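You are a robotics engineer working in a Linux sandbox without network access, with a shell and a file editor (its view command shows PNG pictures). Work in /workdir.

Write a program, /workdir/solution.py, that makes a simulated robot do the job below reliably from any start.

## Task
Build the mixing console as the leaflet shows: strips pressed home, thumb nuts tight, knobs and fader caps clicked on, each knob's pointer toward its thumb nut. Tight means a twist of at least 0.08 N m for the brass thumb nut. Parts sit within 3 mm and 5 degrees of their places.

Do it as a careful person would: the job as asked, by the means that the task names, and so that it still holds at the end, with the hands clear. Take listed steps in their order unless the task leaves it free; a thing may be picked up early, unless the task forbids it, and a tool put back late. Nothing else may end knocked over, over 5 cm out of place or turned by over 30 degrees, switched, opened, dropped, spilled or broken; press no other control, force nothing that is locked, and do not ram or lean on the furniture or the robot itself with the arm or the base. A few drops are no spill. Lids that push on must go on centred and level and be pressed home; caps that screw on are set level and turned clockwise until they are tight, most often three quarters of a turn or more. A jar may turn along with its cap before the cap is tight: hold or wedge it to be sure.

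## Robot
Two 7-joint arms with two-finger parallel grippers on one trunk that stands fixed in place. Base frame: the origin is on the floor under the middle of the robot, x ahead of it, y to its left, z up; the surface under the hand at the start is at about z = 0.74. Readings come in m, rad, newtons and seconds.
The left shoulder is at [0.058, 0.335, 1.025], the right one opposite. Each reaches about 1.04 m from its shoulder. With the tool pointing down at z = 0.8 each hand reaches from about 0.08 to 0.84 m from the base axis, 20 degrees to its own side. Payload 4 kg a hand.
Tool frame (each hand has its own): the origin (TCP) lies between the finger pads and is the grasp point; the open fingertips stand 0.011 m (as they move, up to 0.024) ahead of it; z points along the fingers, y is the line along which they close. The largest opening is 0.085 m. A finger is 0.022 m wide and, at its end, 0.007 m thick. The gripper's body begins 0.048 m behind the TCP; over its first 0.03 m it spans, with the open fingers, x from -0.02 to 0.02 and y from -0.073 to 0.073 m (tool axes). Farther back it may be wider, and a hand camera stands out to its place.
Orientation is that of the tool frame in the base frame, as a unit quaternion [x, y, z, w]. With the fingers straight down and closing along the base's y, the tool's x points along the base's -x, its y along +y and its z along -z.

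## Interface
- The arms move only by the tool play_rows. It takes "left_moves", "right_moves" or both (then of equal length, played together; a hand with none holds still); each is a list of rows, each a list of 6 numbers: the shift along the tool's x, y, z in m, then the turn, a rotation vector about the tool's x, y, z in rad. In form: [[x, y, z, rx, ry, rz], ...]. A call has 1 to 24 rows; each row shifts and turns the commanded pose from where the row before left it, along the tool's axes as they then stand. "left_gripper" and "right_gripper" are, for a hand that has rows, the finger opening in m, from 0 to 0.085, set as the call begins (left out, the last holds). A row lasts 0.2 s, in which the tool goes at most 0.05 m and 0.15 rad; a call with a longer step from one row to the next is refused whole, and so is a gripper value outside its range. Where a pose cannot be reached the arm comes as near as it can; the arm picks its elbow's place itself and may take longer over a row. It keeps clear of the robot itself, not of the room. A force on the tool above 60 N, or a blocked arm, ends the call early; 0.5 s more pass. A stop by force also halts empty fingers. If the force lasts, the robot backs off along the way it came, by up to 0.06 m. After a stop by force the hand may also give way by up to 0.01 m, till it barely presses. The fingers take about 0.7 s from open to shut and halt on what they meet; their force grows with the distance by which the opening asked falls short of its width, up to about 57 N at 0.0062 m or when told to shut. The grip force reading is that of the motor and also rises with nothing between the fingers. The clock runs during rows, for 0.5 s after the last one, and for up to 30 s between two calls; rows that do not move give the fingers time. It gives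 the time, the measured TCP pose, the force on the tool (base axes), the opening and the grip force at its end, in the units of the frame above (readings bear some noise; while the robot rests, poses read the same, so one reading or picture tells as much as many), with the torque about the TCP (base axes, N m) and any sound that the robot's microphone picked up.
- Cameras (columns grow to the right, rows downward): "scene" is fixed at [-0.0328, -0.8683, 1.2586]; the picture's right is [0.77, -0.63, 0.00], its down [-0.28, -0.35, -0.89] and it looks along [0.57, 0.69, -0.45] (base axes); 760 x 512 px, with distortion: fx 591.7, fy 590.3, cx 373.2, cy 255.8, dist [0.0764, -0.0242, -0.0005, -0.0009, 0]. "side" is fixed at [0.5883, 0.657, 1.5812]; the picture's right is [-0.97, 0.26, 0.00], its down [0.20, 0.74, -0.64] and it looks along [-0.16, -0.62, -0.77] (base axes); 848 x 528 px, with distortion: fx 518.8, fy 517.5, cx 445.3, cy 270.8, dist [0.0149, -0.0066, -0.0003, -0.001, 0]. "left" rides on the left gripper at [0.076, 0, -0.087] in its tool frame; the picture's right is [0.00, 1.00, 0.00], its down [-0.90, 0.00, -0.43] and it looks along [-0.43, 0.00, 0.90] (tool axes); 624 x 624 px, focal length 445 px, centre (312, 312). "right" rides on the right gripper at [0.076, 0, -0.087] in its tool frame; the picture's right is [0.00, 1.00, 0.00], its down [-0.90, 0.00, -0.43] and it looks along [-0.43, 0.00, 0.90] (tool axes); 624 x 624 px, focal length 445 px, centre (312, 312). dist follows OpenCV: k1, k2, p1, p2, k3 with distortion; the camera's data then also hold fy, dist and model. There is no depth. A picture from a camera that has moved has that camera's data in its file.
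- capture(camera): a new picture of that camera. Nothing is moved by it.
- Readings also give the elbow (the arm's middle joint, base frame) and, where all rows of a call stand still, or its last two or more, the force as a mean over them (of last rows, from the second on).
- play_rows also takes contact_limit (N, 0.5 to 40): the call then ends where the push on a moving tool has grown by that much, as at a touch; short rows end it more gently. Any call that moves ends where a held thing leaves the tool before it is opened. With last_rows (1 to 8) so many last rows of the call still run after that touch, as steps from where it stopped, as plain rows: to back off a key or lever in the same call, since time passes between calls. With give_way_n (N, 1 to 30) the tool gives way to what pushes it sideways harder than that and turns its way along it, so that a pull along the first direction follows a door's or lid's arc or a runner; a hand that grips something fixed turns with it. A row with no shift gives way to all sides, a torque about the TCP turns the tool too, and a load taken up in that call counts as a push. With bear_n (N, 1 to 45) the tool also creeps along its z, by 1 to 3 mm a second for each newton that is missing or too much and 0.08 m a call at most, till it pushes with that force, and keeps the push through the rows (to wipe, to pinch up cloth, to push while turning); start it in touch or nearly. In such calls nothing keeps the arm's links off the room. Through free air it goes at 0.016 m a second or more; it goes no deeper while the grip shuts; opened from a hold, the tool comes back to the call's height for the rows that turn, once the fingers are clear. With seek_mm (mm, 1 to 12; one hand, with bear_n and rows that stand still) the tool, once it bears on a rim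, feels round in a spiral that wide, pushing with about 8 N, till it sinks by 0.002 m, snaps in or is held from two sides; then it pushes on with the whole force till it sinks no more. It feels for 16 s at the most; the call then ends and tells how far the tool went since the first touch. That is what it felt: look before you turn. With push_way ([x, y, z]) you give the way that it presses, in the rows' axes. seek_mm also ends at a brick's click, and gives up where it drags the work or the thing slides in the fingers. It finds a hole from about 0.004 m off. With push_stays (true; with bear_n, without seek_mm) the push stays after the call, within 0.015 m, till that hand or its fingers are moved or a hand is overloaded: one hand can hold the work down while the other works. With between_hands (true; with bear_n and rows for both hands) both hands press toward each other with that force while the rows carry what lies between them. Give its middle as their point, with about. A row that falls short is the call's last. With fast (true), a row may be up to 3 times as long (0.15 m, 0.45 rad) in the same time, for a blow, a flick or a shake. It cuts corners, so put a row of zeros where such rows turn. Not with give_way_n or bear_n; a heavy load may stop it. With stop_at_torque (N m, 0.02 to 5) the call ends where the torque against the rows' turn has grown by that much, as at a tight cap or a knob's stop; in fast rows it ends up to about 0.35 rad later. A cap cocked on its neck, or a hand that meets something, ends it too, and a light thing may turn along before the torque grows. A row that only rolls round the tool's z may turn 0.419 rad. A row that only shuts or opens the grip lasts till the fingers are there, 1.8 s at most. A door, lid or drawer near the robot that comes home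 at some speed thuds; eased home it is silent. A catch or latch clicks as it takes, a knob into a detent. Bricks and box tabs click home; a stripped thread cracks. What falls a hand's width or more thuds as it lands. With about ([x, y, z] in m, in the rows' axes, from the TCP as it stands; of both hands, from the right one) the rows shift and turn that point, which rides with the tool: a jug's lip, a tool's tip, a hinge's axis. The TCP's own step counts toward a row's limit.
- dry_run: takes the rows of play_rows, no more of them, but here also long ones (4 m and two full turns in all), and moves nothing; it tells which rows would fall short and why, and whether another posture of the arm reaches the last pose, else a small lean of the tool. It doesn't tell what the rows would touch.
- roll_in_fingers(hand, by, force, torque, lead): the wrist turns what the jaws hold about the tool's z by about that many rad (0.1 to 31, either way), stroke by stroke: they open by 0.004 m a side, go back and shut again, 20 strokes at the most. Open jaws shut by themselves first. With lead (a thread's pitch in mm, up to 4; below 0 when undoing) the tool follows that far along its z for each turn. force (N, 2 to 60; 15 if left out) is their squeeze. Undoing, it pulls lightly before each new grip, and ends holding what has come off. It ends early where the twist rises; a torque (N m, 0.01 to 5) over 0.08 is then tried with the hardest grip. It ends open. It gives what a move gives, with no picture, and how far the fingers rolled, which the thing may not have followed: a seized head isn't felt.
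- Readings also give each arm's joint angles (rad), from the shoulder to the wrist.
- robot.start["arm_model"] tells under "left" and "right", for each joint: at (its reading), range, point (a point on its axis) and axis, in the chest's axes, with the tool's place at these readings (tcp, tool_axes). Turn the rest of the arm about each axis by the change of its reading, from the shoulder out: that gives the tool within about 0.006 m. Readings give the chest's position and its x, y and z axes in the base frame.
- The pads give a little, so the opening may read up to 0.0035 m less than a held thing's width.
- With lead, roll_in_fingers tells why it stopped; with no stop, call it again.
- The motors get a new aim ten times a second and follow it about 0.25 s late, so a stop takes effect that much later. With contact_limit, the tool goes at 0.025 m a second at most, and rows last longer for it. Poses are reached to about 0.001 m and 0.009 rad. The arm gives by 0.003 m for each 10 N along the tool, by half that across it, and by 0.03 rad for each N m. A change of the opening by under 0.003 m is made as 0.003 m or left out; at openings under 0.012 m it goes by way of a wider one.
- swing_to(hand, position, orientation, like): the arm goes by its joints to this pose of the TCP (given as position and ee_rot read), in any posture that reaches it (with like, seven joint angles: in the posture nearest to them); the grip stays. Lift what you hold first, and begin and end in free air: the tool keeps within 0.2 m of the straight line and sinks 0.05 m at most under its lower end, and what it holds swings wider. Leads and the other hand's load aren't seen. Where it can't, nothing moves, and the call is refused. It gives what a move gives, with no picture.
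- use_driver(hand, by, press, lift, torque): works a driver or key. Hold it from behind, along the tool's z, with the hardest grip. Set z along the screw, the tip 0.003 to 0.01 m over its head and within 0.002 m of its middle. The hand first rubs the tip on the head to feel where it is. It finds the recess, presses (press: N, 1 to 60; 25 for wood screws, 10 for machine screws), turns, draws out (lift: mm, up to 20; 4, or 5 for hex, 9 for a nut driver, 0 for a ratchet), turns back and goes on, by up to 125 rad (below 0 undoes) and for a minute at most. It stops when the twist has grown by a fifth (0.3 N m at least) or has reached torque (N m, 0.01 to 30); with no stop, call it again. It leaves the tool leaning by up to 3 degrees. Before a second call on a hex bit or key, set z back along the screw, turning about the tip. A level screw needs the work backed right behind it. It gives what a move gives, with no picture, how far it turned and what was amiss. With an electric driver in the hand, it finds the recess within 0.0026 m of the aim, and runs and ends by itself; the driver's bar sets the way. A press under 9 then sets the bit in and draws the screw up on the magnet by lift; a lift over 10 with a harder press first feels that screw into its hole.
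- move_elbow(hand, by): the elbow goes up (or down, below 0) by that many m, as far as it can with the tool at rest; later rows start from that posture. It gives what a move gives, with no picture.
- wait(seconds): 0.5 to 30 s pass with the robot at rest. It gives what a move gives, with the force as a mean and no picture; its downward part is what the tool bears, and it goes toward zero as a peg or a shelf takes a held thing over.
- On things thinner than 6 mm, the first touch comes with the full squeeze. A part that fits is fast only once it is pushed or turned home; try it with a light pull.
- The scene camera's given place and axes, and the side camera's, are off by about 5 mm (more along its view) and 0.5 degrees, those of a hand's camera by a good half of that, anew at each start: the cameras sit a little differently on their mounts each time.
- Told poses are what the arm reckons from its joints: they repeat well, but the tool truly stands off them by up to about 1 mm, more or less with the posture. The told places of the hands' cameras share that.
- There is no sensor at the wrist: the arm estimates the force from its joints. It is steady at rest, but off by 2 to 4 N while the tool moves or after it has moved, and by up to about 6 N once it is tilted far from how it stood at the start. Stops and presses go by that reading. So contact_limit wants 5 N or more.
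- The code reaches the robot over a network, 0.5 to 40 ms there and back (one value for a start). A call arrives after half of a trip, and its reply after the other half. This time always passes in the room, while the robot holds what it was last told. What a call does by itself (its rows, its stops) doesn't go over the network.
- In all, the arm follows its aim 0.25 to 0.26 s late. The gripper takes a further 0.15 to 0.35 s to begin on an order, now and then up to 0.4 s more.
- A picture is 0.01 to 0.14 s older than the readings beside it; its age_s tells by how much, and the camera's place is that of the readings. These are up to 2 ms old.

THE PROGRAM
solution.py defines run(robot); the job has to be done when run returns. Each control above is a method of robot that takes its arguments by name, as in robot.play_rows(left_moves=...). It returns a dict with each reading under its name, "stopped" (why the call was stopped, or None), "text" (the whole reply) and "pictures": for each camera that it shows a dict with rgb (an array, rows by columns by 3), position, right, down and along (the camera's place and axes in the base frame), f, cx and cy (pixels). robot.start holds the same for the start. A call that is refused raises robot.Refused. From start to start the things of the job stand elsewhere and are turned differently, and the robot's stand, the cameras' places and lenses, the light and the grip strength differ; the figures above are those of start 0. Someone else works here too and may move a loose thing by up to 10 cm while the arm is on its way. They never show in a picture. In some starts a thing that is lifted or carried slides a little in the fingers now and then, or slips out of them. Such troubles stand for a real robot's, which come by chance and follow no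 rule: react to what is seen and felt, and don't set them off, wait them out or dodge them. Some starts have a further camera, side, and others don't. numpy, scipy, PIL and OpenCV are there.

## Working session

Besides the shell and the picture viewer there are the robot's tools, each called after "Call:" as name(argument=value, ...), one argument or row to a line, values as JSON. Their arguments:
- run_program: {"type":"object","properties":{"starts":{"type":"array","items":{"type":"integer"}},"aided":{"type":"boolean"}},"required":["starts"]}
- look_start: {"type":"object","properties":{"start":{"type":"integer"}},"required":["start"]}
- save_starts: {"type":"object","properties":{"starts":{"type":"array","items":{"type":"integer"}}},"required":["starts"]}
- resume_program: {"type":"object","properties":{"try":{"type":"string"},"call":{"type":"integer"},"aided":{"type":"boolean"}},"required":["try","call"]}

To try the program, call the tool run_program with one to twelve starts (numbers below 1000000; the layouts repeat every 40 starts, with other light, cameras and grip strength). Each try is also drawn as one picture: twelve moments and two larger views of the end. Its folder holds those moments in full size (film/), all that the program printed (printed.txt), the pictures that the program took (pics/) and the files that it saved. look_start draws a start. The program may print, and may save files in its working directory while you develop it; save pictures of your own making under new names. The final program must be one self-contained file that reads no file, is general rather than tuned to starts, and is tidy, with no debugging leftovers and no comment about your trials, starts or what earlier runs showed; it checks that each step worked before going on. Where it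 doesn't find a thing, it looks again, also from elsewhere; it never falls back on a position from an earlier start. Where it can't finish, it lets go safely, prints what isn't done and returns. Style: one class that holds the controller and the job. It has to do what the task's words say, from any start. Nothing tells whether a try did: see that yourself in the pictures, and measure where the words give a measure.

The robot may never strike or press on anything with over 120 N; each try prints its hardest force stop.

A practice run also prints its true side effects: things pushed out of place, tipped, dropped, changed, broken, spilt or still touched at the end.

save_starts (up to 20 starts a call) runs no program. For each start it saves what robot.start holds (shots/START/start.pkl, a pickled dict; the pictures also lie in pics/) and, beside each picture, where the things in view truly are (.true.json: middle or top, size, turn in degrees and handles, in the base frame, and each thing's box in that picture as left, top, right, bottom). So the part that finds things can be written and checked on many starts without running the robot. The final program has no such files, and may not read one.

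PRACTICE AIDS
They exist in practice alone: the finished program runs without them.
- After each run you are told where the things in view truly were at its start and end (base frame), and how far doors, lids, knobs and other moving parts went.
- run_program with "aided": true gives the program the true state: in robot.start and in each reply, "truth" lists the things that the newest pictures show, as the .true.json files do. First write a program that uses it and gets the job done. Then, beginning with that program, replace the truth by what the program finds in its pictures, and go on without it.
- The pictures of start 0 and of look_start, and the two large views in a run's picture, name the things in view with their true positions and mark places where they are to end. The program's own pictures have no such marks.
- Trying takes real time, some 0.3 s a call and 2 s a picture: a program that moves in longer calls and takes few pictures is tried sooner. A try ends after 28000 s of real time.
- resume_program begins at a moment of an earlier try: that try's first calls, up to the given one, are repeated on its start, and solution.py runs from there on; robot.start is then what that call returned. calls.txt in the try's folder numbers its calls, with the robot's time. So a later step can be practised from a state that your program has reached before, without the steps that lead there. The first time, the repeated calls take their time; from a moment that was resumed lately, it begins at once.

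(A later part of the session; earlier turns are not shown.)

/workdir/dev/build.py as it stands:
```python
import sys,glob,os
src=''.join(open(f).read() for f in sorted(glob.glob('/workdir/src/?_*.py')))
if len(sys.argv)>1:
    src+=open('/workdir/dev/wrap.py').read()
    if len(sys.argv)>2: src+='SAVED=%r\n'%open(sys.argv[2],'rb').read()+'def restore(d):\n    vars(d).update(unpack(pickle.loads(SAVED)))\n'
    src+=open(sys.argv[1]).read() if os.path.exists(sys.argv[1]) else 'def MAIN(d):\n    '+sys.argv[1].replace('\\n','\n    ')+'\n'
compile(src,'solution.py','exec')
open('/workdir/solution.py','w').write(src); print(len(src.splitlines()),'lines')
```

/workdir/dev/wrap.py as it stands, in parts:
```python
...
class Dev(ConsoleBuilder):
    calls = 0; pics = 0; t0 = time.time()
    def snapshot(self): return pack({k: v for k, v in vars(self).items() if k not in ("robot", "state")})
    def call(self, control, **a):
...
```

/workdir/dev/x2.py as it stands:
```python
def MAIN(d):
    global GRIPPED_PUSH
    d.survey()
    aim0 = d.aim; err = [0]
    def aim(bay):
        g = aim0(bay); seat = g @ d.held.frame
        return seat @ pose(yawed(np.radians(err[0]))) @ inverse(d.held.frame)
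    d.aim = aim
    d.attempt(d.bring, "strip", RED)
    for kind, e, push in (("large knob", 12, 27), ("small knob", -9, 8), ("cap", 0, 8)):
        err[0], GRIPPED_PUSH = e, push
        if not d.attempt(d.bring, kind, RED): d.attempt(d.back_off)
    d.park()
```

Call:
run_program(
  starts=[1,2,3,5],
  aided=true,
)

```text
start 1: the program ran to its end; ended at 48 s after 28 calls; force stops 0; side effects: none; picture: runs/018_start1/film.png
truly, at the start (base frame, m): console frame middle [0.607, -0.031, 0.772], turned -1.0 degrees; red channel strip middle [0.633, -0.235, 0.772], turned -91.0 degrees; yellow channel strip middle [0.689, 0.117, 0.772], turned -87.0 degrees; green channel strip middle [0.61, 0.23, 0.76], turned -86.0 degrees; blue channel strip middle [0.479, -0.349, 0.76], turned 108.0 degrees; brass thumb nut middle [0.841, -0.262, 0.747], turned -128.0 degrees; brass thumb nut middle [0.638, -0.353, 0.747], turned -69.0 degrees; brass thumb nut middle [0.702, 0.367, 0.747], turned -139.0 degrees; brass thumb nut middle [0.77, 0.234, 0.747], turned -174.0 degrees; large red knob middle [0.811, 0.434, 0.749], turned -153.0 degrees; large yellow knob middle [0.693, -0.178, 0.749], turned -151.0 degrees; large green knob middle [0.853, -0.392, 0.749], turned 15.0 degrees; large blue knob middle [0.553, 0.125, 0.749], turned 4.0 degrees; small red knob middle [0.38, 0.13, 0.749], turned -19.0 degrees; small yellow knob middle [0.763, -0.224, 0.749], turned 1.0 degrees; small green knob middle [0.698, -0.292, 0.749], turned 85.0 degrees
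truly, at the end (base frame, m): console frame middle [0.607, -0.031, 0.772], turned -1.0 degrees; red channel strip middle [0.633, -0.235, 0.772], turned -91.0 degrees; yellow channel strip middle [0.689, 0.117, 0.772], turned -87.0 degrees; green channel strip middle [0.61, 0.23, 0.76], turned -86.0 degrees; blue channel strip middle [0.479, -0.349, 0.76], turned 108.0 degrees; brass thumb nut middle [0.841, -0.262, 0.747], turned -128.0 degrees; brass thumb nut middle [0.638, -0.353, 0.747], turned -69.0 degrees; brass thumb nut middle [0.702, 0.367, 0.747], turned -139.0 degrees; brass thumb nut middle [0.77, 0.234, 0.747], turned -174.0 degrees; large red knob middle [0.811, 0.434, 0.749], turned -153.0 degrees; large yellow knob middle [0.693, -0.178, 0.749], turned -151.0 degrees; large green knob middle [0.853, -0.392, 0.749], turned 15.0 degrees; large blue knob middle [0.553, 0.125, 0.749], turned 4.0 degrees; small red knob middle [0.38, 0.13, 0.749], turned -19.0 degrees; small yellow knob middle [0.763, -0.224, 0.749], turned 1.0 degrees; small green knob middle [0.698, -0.292, 0.749], turned 85.0 degrees
survey 20 t 47.8 real 153
N(d)
    ~~~~^^^
  File "solution.py", line 1961, in MAIN
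    d.attempt(d.bring, "strip", RED)
    ~~~~~~~~~^^^^^^^^^^^^^^^^^^^^^^^
  File "solution.py", line 1936, in attempt
    return super().attempt(logged, *arguments)
           ~~~~~~~~~~~~~~~^^^^^^^^^^^^^^^^^^^^
  File "solution.py", line 1844, in attempt
    action(*arguments)
    ~~~~~~^^^^^^^^^^^^
  File "solution.py", line 1933, in logged
    try: return action(*a)
                ~~~~~~^^^^
  File "solution.py", line 1908, in bring
    pickle.dump(self.snapshot(), open("s%04d.pkl" % self.calls, "wb"))
    ~~~~~~~~~~~^^^^^^^^^^^^^^^^^^^^^^^^^^^^^^^^^^^^^^^^^^^^^^^^^^^^^^^
AttributeError: Can't get local object 'MAIN.<locals>.aim'

t 47.8 real 153 calls 28

start 2: the program ran to its end; ended at 123 s after 53 calls; force stops 0; side effects: none; picture: runs/018_start2/film.png
truly, at the start (base frame, m): console frame middle [0.51, -0.039, 0.772], turned -97.0 degrees; red channel strip middle [0.698, -0.373, 0.76], turned 28.0 degrees; yellow channel strip middle [0.562, 0.143, 0.772], turned -93.0 degrees; green channel strip middle [0.646, 0.215, 0.772], turned -92.0 degrees; blue channel strip middle [0.567, -0.217, 0.772], turned -92.0 degrees; brass thumb nut middle [0.584, -0.357, 0.747], turned -64.0 degrees; brass thumb nut middle [0.352, -0.14, 0.747], turned 180.0 degrees; brass thumb nut middle [0.37, 0.265, 0.747], turned 120.0 degrees; brass thumb nut middle [0.71, 0.292, 0.747], turned -107.0 degrees; large red knob middle [0.498, 0.214, 0.749], turned -119.0 degrees; large yellow knob middle [0.701, -0.207, 0.749], turned 23.0 degrees; large green knob middle [0.516, -0.537, 0.749], turned -180.0 degrees; large blue knob middle [0.683, 0.046, 0.749], turned -29.0 degrees; small red knob middle [0.58, 0.313, 0.749], turned -147.0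 degrees; small yellow knob middle [0.368, -0.426, 0.749], turned 28.0 degrees; small green knob middle [0.448, -0.505, 0.749], turned 67.0 degrees
truly, at the end (base frame, m): console frame middle [0.51, -0.039, 0.772], turned -97.0 degrees; red channel strip middle [0.698, -0.373, 0.76], turned 28.0 degrees; yellow channel strip middle [0.562, 0.143, 0.772], turned -93.0 degrees; green channel strip middle [0.646, 0.215, 0.772], turned -92.0 degrees; blue channel strip middle [0.567, -0.217, 0.772], turned -92.0 degrees; brass thumb nut middle [0.584, -0.357, 0.747], turned -64.0 degrees; brass thumb nut middle [0.352, -0.14, 0.747], turned 180.0 degrees; brass thumb nut middle [0.37, 0.265, 0.747], turned 120.0 degrees; brass thumb nut middle [0.71, 0.292, 0.747], turned -107.0 degrees; large red knob middle [0.498, 0.214, 0.749], turned -119.0 degrees; large yellow knob middle [0.701, -0.207, 0.749], turned 23.0 degrees; large green knob middle [0.516, -0.537, 0.749], turned -180.0 degrees; large blue knob middle [0.683, 0.046, 0.749], turned -29.0 degrees; small red knob middle [0.58, 0.313, 0.749], turned -147.0 degrees; small yellow knob middle [0.368, -0.426, 0.749], turned 28.0 degrees; small green knob middle [0.448, -0.505, 0.749], turned 67.0 degrees
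survey 20 t 123.1 real 214
N(d)
    ~~~~^^^
  File "solution.py", line 1961, in MAIN
    d.attempt(d.bring, "strip", RED)
    ~~~~~~~~~^^^^^^^^^^^^^^^^^^^^^^^
  File "solution.py", line 1936, in attempt
    return super().attempt(logged, *arguments)
           ~~~~~~~~~~~~~~~^^^^^^^^^^^^^^^^^^^^
  File "solution.py", line 1844, in attempt
    action(*arguments)
    ~~~~~~^^^^^^^^^^^^
  File "solution.py", line 1933, in logged
    try: return action(*a)
                ~~~~~~^^^^
  File "solution.py", line 1908, in bring
    pickle.dump(self.snapshot(), open("s%04d.pkl" % self.calls, "wb"))
    ~~~~~~~~~~~^^^^^^^^^^^^^^^^^^^^^^^^^^^^^^^^^^^^^^^^^^^^^^^^^^^^^^^
AttributeError: Can't get local object 'MAIN.<locals>.aim'

t 123.1 real 214 calls 53

start 3: the program ran to its end; ended at 55 s after 29 calls; force stops 0; side effects: none; picture: runs/018_start3/film.png
truly, at the start (base frame, m): console frame middle [0.516, 0.023, 0.772], turned -177.0 degrees; red channel strip middle [0.573, -0.324, 0.76], turned 70.0 degrees; yellow channel strip middle [0.688, 0.18, 0.772], turned -90.0 degrees; green channel strip middle [0.613, 0.289, 0.76], turned 73.0 degrees; blue channel strip middle [0.626, -0.16, 0.772], turned -88.0 degrees; brass thumb nut middle [0.712, -0.328, 0.747], turned -61.0 degrees; brass thumb nut middle [0.475, -0.522, 0.747], turned 62.0 degrees; brass thumb nut middle [0.599, 0.413, 0.747], turned 106.0 degrees; brass thumb nut middle [0.413, 0.368, 0.747], turned 61.0 degrees; large red knob middle [0.628, 0.468, 0.749], turned 163.0 degrees; large yellow knob middle [0.475, -0.446, 0.749], turned -84.0 degrees; large green knob middle [0.422, -0.237, 0.749], turned 11.0 degrees; large blue knob middle [0.681, 0.386, 0.749],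 turned 136.0 degrees; small red knob middle [0.448, 0.297, 0.749], turned -177.0 degrees; small yellow knob middle [0.586, -0.419, 0.749], turned 165.0 degrees; small green knob middle [0.557, -0.228, 0.749], turned -177.0 degrees
truly, at the end (base frame, m): console frame middle [0.516, 0.023, 0.772], turned -177.0 degrees; red channel strip middle [0.573, -0.324, 0.76], turned 70.0 degrees; yellow channel strip middle [0.688, 0.18, 0.772], turned -90.0 degrees; green channel strip middle [0.613, 0.289, 0.76], turned 73.0 degrees; blue channel strip middle [0.626, -0.16, 0.772], turned -88.0 degrees; brass thumb nut middle [0.712, -0.328, 0.747], turned -61.0 degrees; brass thumb nut middle [0.475, -0.522, 0.747], turned 62.0 degrees; brass thumb nut middle [0.599, 0.413, 0.747], turned 106.0 degrees; brass thumb nut middle [0.413, 0.368, 0.747], turned 61.0 degrees; large red knob middle [0.628, 0.468, 0.749], turned 163.0 degrees; large yellow knob middle [0.475, -0.446, 0.749], turned -84.0 degrees; large green knob middle [0.422, -0.237, 0.749], turned 11.0 degrees; large blue knob middle [0.681, 0.386, 0.749], turned 136.0 degrees; small red knob middle [0.448, 0.297, 0.749], turned -177.0 degrees; small yellow knob middle [0.586, -0.419, 0.749], turned 165.0 degrees; small green knob middle [0.557, -0.228, 0.749], turned -177.0 degrees
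survey 20 t 54.9 real 155
N(d)
    ~~~~^^^
  File "solution.py", line 1961, in MAIN
    d.attempt(d.bring, "strip", RED)
    ~~~~~~~~~^^^^^^^^^^^^^^^^^^^^^^^
  File "solution.py", line 1936, in attempt
    return super().attempt(logged, *arguments)
           ~~~~~~~~~~~~~~~^^^^^^^^^^^^^^^^^^^^
  File "solution.py", line 1844, in attempt
    action(*arguments)
    ~~~~~~^^^^^^^^^^^^
  File "solution.py", line 1933, in logged
    try: return action(*a)
                ~~~~~~^^^^
  File "solution.py", line 1908, in bring
    pickle.dump(self.snapshot(), open("s%04d.pkl" % self.calls, "wb"))
    ~~~~~~~~~~~^^^^^^^^^^^^^^^^^^^^^^^^^^^^^^^^^^^^^^^^^^^^^^^^^^^^^^^
AttributeError: Can't get local object 'MAIN.<locals>.aim'

t 54.9 real 155 calls 29

start 5: the program ran to its end; ended at 46 s after 28 calls; force stops 0; side effects: none; picture: runs/018_start5/film.png
truly, at the start (base frame, m): console frame middle [0.563, -0.041, 0.772], turned -87.0 degrees; red channel strip middle [0.646, -0.298, 0.76], turned 86.0 degrees; yellow channel strip middle [0.627, 0.139, 0.772], turned -89.0 degrees; green channel strip middle [0.724, 0.22, 0.76], turned 89.0 degrees; blue channel strip middle [0.57, -0.221, 0.772], turned -94.0 degrees; brass thumb nut middle [0.82, -0.451, 0.747], turned -79.0 degrees; brass thumb nut middle [0.494, -0.311, 0.747], turned 62.0 degrees; brass thumb nut middle [0.763, 0.458, 0.747], turned 104.0 degrees; brass thumb nut middle [0.703, 0.463, 0.747], turned 100.0 degrees; large red knob middle [0.574, 0.404, 0.749], turned 120.0 degrees; large yellow knob middle [0.59, -0.478, 0.749], turned 30.0 degrees; large green knob middle [0.586, -0.389, 0.749], turned -157.0 degrees; large blue knob middle [0.582, 0.216, 0.749], turned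 -40.0 degrees; small red knob middle [0.382, 0.331, 0.749], turned -164.0 degrees; small yellow knob middle [0.431, -0.378, 0.749], turned 31.0 degrees; small green knob middle [0.483, -0.4, 0.749], turned -20.0 degrees
truly, at the end (base frame, m): console frame middle [0.563, -0.041, 0.772], turned -87.0 degrees; red channel strip middle [0.646, -0.298, 0.76], turned 86.0 degrees; yellow channel strip middle [0.627, 0.139, 0.772], turned -89.0 degrees; green channel strip middle [0.724, 0.22, 0.76], turned 89.0 degrees; blue channel strip middle [0.57, -0.221, 0.772], turned -94.0 degrees; brass thumb nut middle [0.82, -0.451, 0.747], turned -79.0 degrees; brass thumb nut middle [0.494, -0.311, 0.747], turned 62.0 degrees; brass thumb nut middle [0.763, 0.458, 0.747], turned 104.0 degrees; brass thumb nut middle [0.703, 0.463, 0.747], turned 100.0 degrees; large red knob middle [0.574, 0.404, 0.749], turned 120.0 degrees; large yellow knob middle [0.59, -0.478, 0.749], turned 30.0 degrees; large green knob middle [0.586, -0.389, 0.749], turned -157.0 degrees; large blue knob middle [0.582, 0.216, 0.749], turned -40.0 degrees; small red knob middle [0.382, 0.331, 0.749], turned -164.0 degrees; small yellow knob middle [0.431, -0.378, 0.749], turned 31.0 degrees; small green knob middle [0.483, -0.4, 0.749], turned -20.0 degrees
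survey 20 t 46.0 real 153
N(d)
    ~~~~^^^
  File "solution.py", line 1961, in MAIN
    d.attempt(d.bring, "strip", RED)
    ~~~~~~~~~^^^^^^^^^^^^^^^^^^^^^^^
  File "solution.py", line 1936, in attempt
    return super().attempt(logged, *arguments)
           ~~~~~~~~~~~~~~~^^^^^^^^^^^^^^^^^^^^
  File "solution.py", line 1844, in attempt
    action(*arguments)
    ~~~~~~^^^^^^^^^^^^
  File "solution.py", line 1933, in logged
    try: return action(*a)
                ~~~~~~^^^^
  File "solution.py", line 1908, in bring
    pickle.dump(self.snapshot(), open("s%04d.pkl" % self.calls, "wb"))
    ~~~~~~~~~~~^^^^^^^^^^^^^^^^^^^^^^^^^^^^^^^^^^^^^^^^^^^^^^^^^^^^^^^
AttributeError: Can't get local object 'MAIN.<locals>.aim'

t 46.0 real 153 calls 28
```

```bash
cd /workdir; sed -i 's/if k not in ("robot", "state")})/if k not in ("robot", "state") and not callable(v)})/' dev/wrap.py; python3 dev/build.py dev/x2.py; for s in 1 2 3 5; do echo == $s; grep -E "INSPECT|inspected|look_at" runs/018_start$s/log.txt | cut -c1-200; done; grep take_in runs/018_start2/log.txt | cut -c1-2300 | sed 's/np.float64//g; s/ 740.0//g; s/ t0.0//g'
```

```text
1965 lines
== 1
== 2
   c30 PIC v015 look_at
   c34 PIC v016 look_at
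   c36 PIC v017 look_at
   c38 PIC v018 look_at
   c40 PIC v019 look_at
   c42 PIC v020 look_at
   c44 PIC v021 look_at
   c46 PIC v022 look_at
   c48 PIC v023 look_at
   c51 PIC v024 look_at
   c53 PIC v025 look_at
== 3
== 5
  take_in 51.5s - [] + [('strip', 1, '[727.0 -359.1 756.4|27.4 t84.0]', True, 0.0), ('strip', 2, '[563.5 143.0|-92.4]', True, 0.0), ('strip', 3, '[647.9 214.2|-91.7]', True, 0.0), ('strip', 4, '[567.4 -217.9|-91.7]', True, 0.0), ('small knob', 1, '[582.1 312.7|-150.0]', True, (0.28)), ('large knob', 1, '[499.3 213.8|-123.0]', True, (0.29)), ('nut', None, '[372.4 264.8|-0.0]', True, (0.35)), ('cap', 3, '[590.2 359.7|28.3]', True, (0.28)), ('cap', 4, '[413.8 428.4|-6.9]', True, (0.25)), ('nut', None, '[711.9 292.3|-0.0]', True, (0.32)), ('large knob', 2, '[702.4 -208.4|21.0]', True, (0.28)), ('large knob', 4, '[685.4 45.1|-27.0]', True, (0.24)), ('cap', 2, '[410.9 210.9|45.0]', True, (0.3)), ('nut', None, '[353.6 -140.6|-0.0]', True, (0.27)), ('cap', 1, '[427.0 -383.9|15.0]', True, (0.32)), ('nut', None, '[584.8 -357.7|-0.0]', True, (0.31)), ('large knob', 3, '[515.4 -536.8|-177.0]', True, (0.36)), ('small knob', 3, '[447.6 -506.0|63.0]', True, (0.42)), ('small knob', 4, '[521.3 -414.8|51.0]', True, (0.33))]
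  take_in 0.6s - [('nut', None, '[372.4 264.8|-0.0]', True, (0.35)), ('cap', 4, '[413.8 428.4|-6.9]', True, (0.25))] + [('nut', None, '[370.6 265.3|-0.0]', True, (0.3)), ('cap', 4, '[411.1 429.5|175.3]', True, (0.22))]
  take_in 0.5s - [('nut', None, '[711.9 292.3|-0.0]', True, (0.32))] + [('nut', None, '[712.1 292.9|-0.0]', True, (0.28))]
  take_in 0.9s - [('small knob', 1, '[582.1 312.7|-150.0]', True, (0.28)), ('large knob', 1, '[499.3 213.8|-123.0]', True, (0.29)), ('nut', None, '[712.1 292.9|-0.0]', True, (0.28))] + [('large knob', 1, '[500.1 213.8|-123.0]', True, (0.26)), ('small knob', 1, '[582.7 312.4|-153.0]', True, (0.25)), ('nut', None, '[712.3 291.6|-0.0]', True, (0.26))]
  take_in 0.4s - [('cap', 2, '[410.9 210.9|45.0]', True, (0.3)), ('nut', None, '[370.6 265.3|-0.0]', True, (0.3)), ('large knob', 1, '[500.1 213.8|-123.0]', True, (0.26))] + [('large knob', 1, '[499.2 212.9|-117.0]', True, (0.22)), ('nut', None, '[371.9 264.3|-0.0]', True, (0.26)), ('cap', 2, '[411.1 210.9|43.3]', True, (0.27))]
  take_in 0.2s - [('nut', None, '[353.6 -140.6|-0.0]', True, (0.27))] + [('nut', None, '[353.1 -140.6|-0.0]', True, (0.23))]
  take_in 0.4s - [('large knob', 2, '[702.4 -208.4|21.0]', True, (0.28)), ('nut', None, '[584.8 -357.7|-0.0]', True, (0.31))] + [('large knob', 2, '[702.5 -206.7|27.0]', True, (0.24)), ('nut', None, '[585.8 -357.3|-0.0]', True, (0.26))]
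  take_in 0.3s - [('large knob', 4, '[685.4 45.1|-27.0]', True, (0.24))] + [('large knob', 4, '[684.5 46.2|-24.0]', True, (0.24))]
  take_in 0.9s - [('cap', 1, '[427.0 -383.9|15.0]', True, (0.32)), ('large knob', 3, '[515.4 -536.8|-177.0]', True, (0.36)), ('small knob', 3, '[447.6 -506.0|63.0]', True, (0.42)), ('small knob', 4, '[521.3 -414.8|51.0]', True, (0.33))] + [('cap', 1, '[426.4 -379.5|23.1]', True, (0.29)), ('small knob', 2, '[367.3 -425.4|24.0]', True, (0.3)), ('small knob', 3, '[447.0 -504.3|72.0]', True, (0.34)), ('large knob', 3, '[515.6 -536.7|180.0]', True, (0.31)), ('small knob', 4, '[522.1 -414.7|51.0]', True, (0.27))]
```

Call:
run_program(
  starts=[1,2,3,5],
  aided=true,
)

```text
start 1: the program ran to its end; ended at 278 s after 189 calls; force stops 0; side effects: none; picture: runs/019_start1/film.png
truly, at the start (base frame, m): console frame middle [0.607, -0.031, 0.772], turned -1.0 degrees; red channel strip middle [0.633, -0.235, 0.772], turned -91.0 degrees; yellow channel strip middle [0.689, 0.117, 0.772], turned -87.0 degrees; green channel strip middle [0.61, 0.23, 0.76], turned -86.0 degrees; blue channel strip middle [0.479, -0.349, 0.76], turned 108.0 degrees; brass thumb nut middle [0.841, -0.262, 0.747], turned -128.0 degrees; brass thumb nut middle [0.638, -0.353, 0.747], turned -69.0 degrees; brass thumb nut middle [0.702, 0.367, 0.747], turned -139.0 degrees; brass thumb nut middle [0.77, 0.234, 0.747], turned -174.0 degrees; large red knob middle [0.811, 0.434, 0.749], turned -153.0 degrees; large yellow knob middle [0.693, -0.178, 0.749], turned -151.0 degrees; large green knob middle [0.853, -0.392, 0.749], turned 15.0 degrees; large blue knob middle [0.553, 0.125, 0.749], turned 4.0 degrees; small red knob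 middle [0.38, 0.13, 0.749], turned -19.0 degrees; small yellow knob middle [0.763, -0.224, 0.749], turned 1.0 degrees; small green knob middle [0.698, -0.292, 0.749], turned 85.0 degrees
truly, at the end (base frame, m): console frame middle [0.607, -0.031, 0.772], turned -1.0 degrees; red channel strip middle [0.518, -0.021, 0.783], turned -1.0 degrees; yellow channel strip middle [0.689, 0.117, 0.772], turned -87.0 degrees; green channel strip middle [0.61, 0.23, 0.76], turned -86.0 degrees; blue channel strip middle [0.479, -0.349, 0.76], turned 108.0 degrees; brass thumb nut middle [0.841, -0.262, 0.747], turned -128.0 degrees; brass thumb nut middle [0.638, -0.353, 0.747], turned -69.0 degrees; brass thumb nut middle [0.702, 0.367, 0.747], turned -139.0 degrees; brass thumb nut middle [0.77, 0.234, 0.747], turned -174.0 degrees; large red knob middle [0.518, 0.02, 0.804], turned 1.0 degrees; large yellow knob middle [0.693, -0.178, 0.749], turned -151.0 degrees; large green knob middle [0.853, -0.392, 0.749], turned 15.0 degrees; large blue knob middle [0.553, 0.125, 0.749], turned 4.0 degrees; small red knob middle [0.518, -0.012, 0.804], turned -1.0 degrees; small yellow knob middle [0.763, -0.224, 0.749], turned 1.0 degrees; small green knob middle [0.698, -0.292, 0.749], turned 85.0 degrees
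survey 20 t 47.8 real 151
twist -11.1
twist 9.1
t 277.8 real 383 calls 189

start 2: the program ran to its end; ended at 179 s after 89 calls; force stops 0; side effects: mix red large is still touched; picture: runs/019_start2/film.png
truly, at the start (base frame, m): console frame middle [0.51, -0.039, 0.772], turned -97.0 degrees; red channel strip middle [0.698, -0.373, 0.76], turned 28.0 degrees; yellow channel strip middle [0.562, 0.143, 0.772], turned -93.0 degrees; green channel strip middle [0.646, 0.215, 0.772], turned -92.0 degrees; blue channel strip middle [0.567, -0.217, 0.772], turned -92.0 degrees; brass thumb nut middle [0.584, -0.357, 0.747], turned -64.0 degrees; brass thumb nut middle [0.352, -0.14, 0.747], turned 180.0 degrees; brass thumb nut middle [0.37, 0.265, 0.747], turned 120.0 degrees; brass thumb nut middle [0.71, 0.292, 0.747], turned -107.0 degrees; large red knob middle [0.498, 0.214, 0.749], turned -119.0 degrees; large yellow knob middle [0.701, -0.207, 0.749], turned 23.0 degrees; large green knob middle [0.516, -0.537, 0.749], turned -180.0 degrees; large blue knob middle [0.683, 0.046, 0.749], turned -29.0 degrees; small red knob middle [0.58, 0.313, 0.749], turned -147.0 degrees; small yellow knob middle [0.368, -0.426, 0.749], turned 28.0 degrees; small green knob middle [0.448, -0.505, 0.749], turned 67.0 degrees
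truly, at the end (base frame, m): console frame middle [0.51, -0.039, 0.772], turned -97.0 degrees; red channel strip middle [0.602, -0.302, 0.768], turned -119.0 degrees; yellow channel strip middle [0.562, 0.143, 0.772], turned -93.0 degrees; green channel strip middle [0.646, 0.215, 0.772], turned -92.0 degrees; blue channel strip middle [0.564, -0.214, 0.772], turned -89.0 degrees; brass thumb nut middle [0.584, -0.357, 0.748], turned -65.0 degrees; brass thumb nut middle [0.352, -0.14, 0.747], turned 180.0 degrees; brass thumb nut middle [0.37, 0.265, 0.747], turned 120.0 degrees; brass thumb nut middle [0.71, 0.292, 0.747], turned -107.0 degrees; large red knob middle [0.57, 0.044, 0.821], turned -99.0 degrees; large yellow knob middle [0.701, -0.207, 0.749], turned 23.0 degrees; large green knob middle [0.516, -0.537, 0.749], turned -180.0 degrees; large blue knob middle [0.683, 0.046, 0.749], turned -29.0 degrees; small red knob middle [0.58, 0.313, 0.749], turned -147.0 degrees; small yellow knob middle [0.368, -0.426, 0.749], turned 28.0 degrees; small green knob middle [0.448, -0.505, 0.749], turned 67.0 degrees
survey 20 t 122.9 real 215
red strip: the strip has slipped
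1909, in bring
    try: return super().bring(kind, bay)
                ~~~~~~~~~~~~~^^^^^^^^^^^
  File "solution.py", line 1799, in bring
    return self.drive_home(bay, self.insert(bay))
                                ~~~~~~~~~~~^^^^^
  File "solution.py", line 1683, in insert
    goal = self.aim(bay)
  File "solution.py", line 1958, in aim
    g = aim0(bay); seat = g @ d.held.frame
  File "solution.py", line 1918, in aim
    g = super().aim(bay)
  File "solution.py", line 1667, in aim
    seat = self.seat_in(view, part.kind, bay, [part])
  File "solution.py", line 1655, in seat_in
    strip = next(thing for thing in assembly if (thing.kind, thing.colour) == ("strip", bay))
StopIteration

t 179.3 real 272 calls 89

start 3: the program ran to its end; ended at 290 s after 199 calls; force stops 0; side effects: none; picture: runs/019_start3/film.png
truly, at the start (base frame, m): console frame middle [0.516, 0.023, 0.772], turned -177.0 degrees; red channel strip middle [0.573, -0.324, 0.76], turned 70.0 degrees; yellow channel strip middle [0.688, 0.18, 0.772], turned -90.0 degrees; green channel strip middle [0.613, 0.289, 0.76], turned 73.0 degrees; blue channel strip middle [0.626, -0.16, 0.772], turned -88.0 degrees; brass thumb nut middle [0.712, -0.328, 0.747], turned -61.0 degrees; brass thumb nut middle [0.475, -0.522, 0.747], turned 62.0 degrees; brass thumb nut middle [0.599, 0.413, 0.747], turned 106.0 degrees; brass thumb nut middle [0.413, 0.368, 0.747], turned 61.0 degrees; large red knob middle [0.628, 0.468, 0.749], turned 163.0 degrees; large yellow knob middle [0.475, -0.446, 0.749], turned -84.0 degrees; large green knob middle [0.422, -0.237, 0.749], turned 11.0 degrees; large blue knob middle [0.681, 0.386, 0.749], turned 136.0 degrees; small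 red knob middle [0.448, 0.297, 0.749], turned -177.0 degrees; small yellow knob middle [0.586, -0.419, 0.749], turned 165.0 degrees; small green knob middle [0.557, -0.228, 0.749], turned -177.0 degrees
truly, at the end (base frame, m): console frame middle [0.516, 0.023, 0.772], turned -177.0 degrees; red channel strip middle [0.607, 0.02, 0.783], turned -176.0 degrees; yellow channel strip middle [0.688, 0.18, 0.772], turned -90.0 degrees; green channel strip middle [0.613, 0.289, 0.76], turned 73.0 degrees; blue channel strip middle [0.626, -0.16, 0.772], turned -88.0 degrees; brass thumb nut middle [0.712, -0.328, 0.747], turned -61.0 degrees; brass thumb nut middle [0.475, -0.522, 0.747], turned 62.0 degrees; brass thumb nut middle [0.599, 0.413, 0.747], turned 106.0 degrees; brass thumb nut middle [0.413, 0.368, 0.747], turned 61.0 degrees; large red knob middle [0.609, -0.021, 0.804], turned -175.0 degrees; large yellow knob middle [0.475, -0.446, 0.749], turned -84.0 degrees; large green knob middle [0.422, -0.237, 0.749], turned 11.0 degrees; large blue knob middle [0.681, 0.386, 0.749], turned 136.0 degrees; small red knob middle [0.607, 0.011, 0.804], turned -177.0 degrees; small yellow knob middle [0.586, -0.419, 0.749], turned 165.0 degrees; small green knob middle [0.557, -0.228, 0.749], turned -177.0 degrees
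survey 20 t 55.1 real 154
twist -10.2
twist 10.1
t 289.7 real 390 calls 199

start 5: the program ran to its end; ended at 269 s after 192 calls; force stops 0; side effects: none; picture: runs/019_start5/film.png
truly, at the start (base frame, m): console frame middle [0.563, -0.041, 0.772], turned -87.0 degrees; red channel strip middle [0.646, -0.298, 0.76], turned 86.0 degrees; yellow channel strip middle [0.627, 0.139, 0.772], turned -89.0 degrees; green channel strip middle [0.724, 0.22, 0.76], turned 89.0 degrees; blue channel strip middle [0.57, -0.221, 0.772], turned -94.0 degrees; brass thumb nut middle [0.82, -0.451, 0.747], turned -79.0 degrees; brass thumb nut middle [0.494, -0.311, 0.747], turned 62.0 degrees; brass thumb nut middle [0.763, 0.458, 0.747], turned 104.0 degrees; brass thumb nut middle [0.703, 0.463, 0.747], turned 100.0 degrees; large red knob middle [0.574, 0.404, 0.749], turned 120.0 degrees; large yellow knob middle [0.59, -0.478, 0.749], turned 30.0 degrees; large green knob middle [0.586, -0.389, 0.749], turned -157.0 degrees; large blue knob middle [0.582, 0.216, 0.749], turned -40.0 degrees; small red knob middle [0.382, 0.331, 0.749], turned -164.0 degrees; small yellow knob middle [0.431, -0.378, 0.749], turned 31.0 degrees; small green knob middle [0.483, -0.4, 0.749], turned -20.0 degrees
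truly, at the end (base frame, m): console frame middle [0.563, -0.041, 0.772], turned -87.0 degrees; red channel strip middle [0.567, 0.049, 0.783], turned -86.0 degrees; yellow channel strip middle [0.555, 0.158, 0.772], turned -88.0 degrees; green channel strip middle [0.724, 0.22, 0.76], turned 89.0 degrees; blue channel strip middle [0.57, -0.221, 0.772], turned -94.0 degrees; brass thumb nut middle [0.82, -0.451, 0.747], turned -79.0 degrees; brass thumb nut middle [0.494, -0.311, 0.747], turned 62.0 degrees; brass thumb nut middle [0.763, 0.458, 0.747], turned 104.0 degrees; brass thumb nut middle [0.703, 0.463, 0.747], turned 100.0 degrees; large red knob middle [0.607, 0.052, 0.804], turned -87.0 degrees; large yellow knob middle [0.59, -0.478, 0.749], turned 30.0 degrees; large green knob middle [0.586, -0.389, 0.749], turned -157.0 degrees; large blue knob middle [0.582, 0.216, 0.749], turned -40.0 degrees; small red knob middle [0.576, 0.05, 0.804], turned -88.0 degrees; small yellow knob middle [0.431, -0.378, 0.749], turned 31.0 degrees; small green knob middle [0.483, -0.4, 0.749], turned -20.0 degrees
survey 20 t 45.5 real 151
twist -12.4
twist 8.7
t 269.4 real 384 calls 192
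```

```bash
cd /workdir; python3 dev/build.py "d.build()"
```

```text
1954 lines
```

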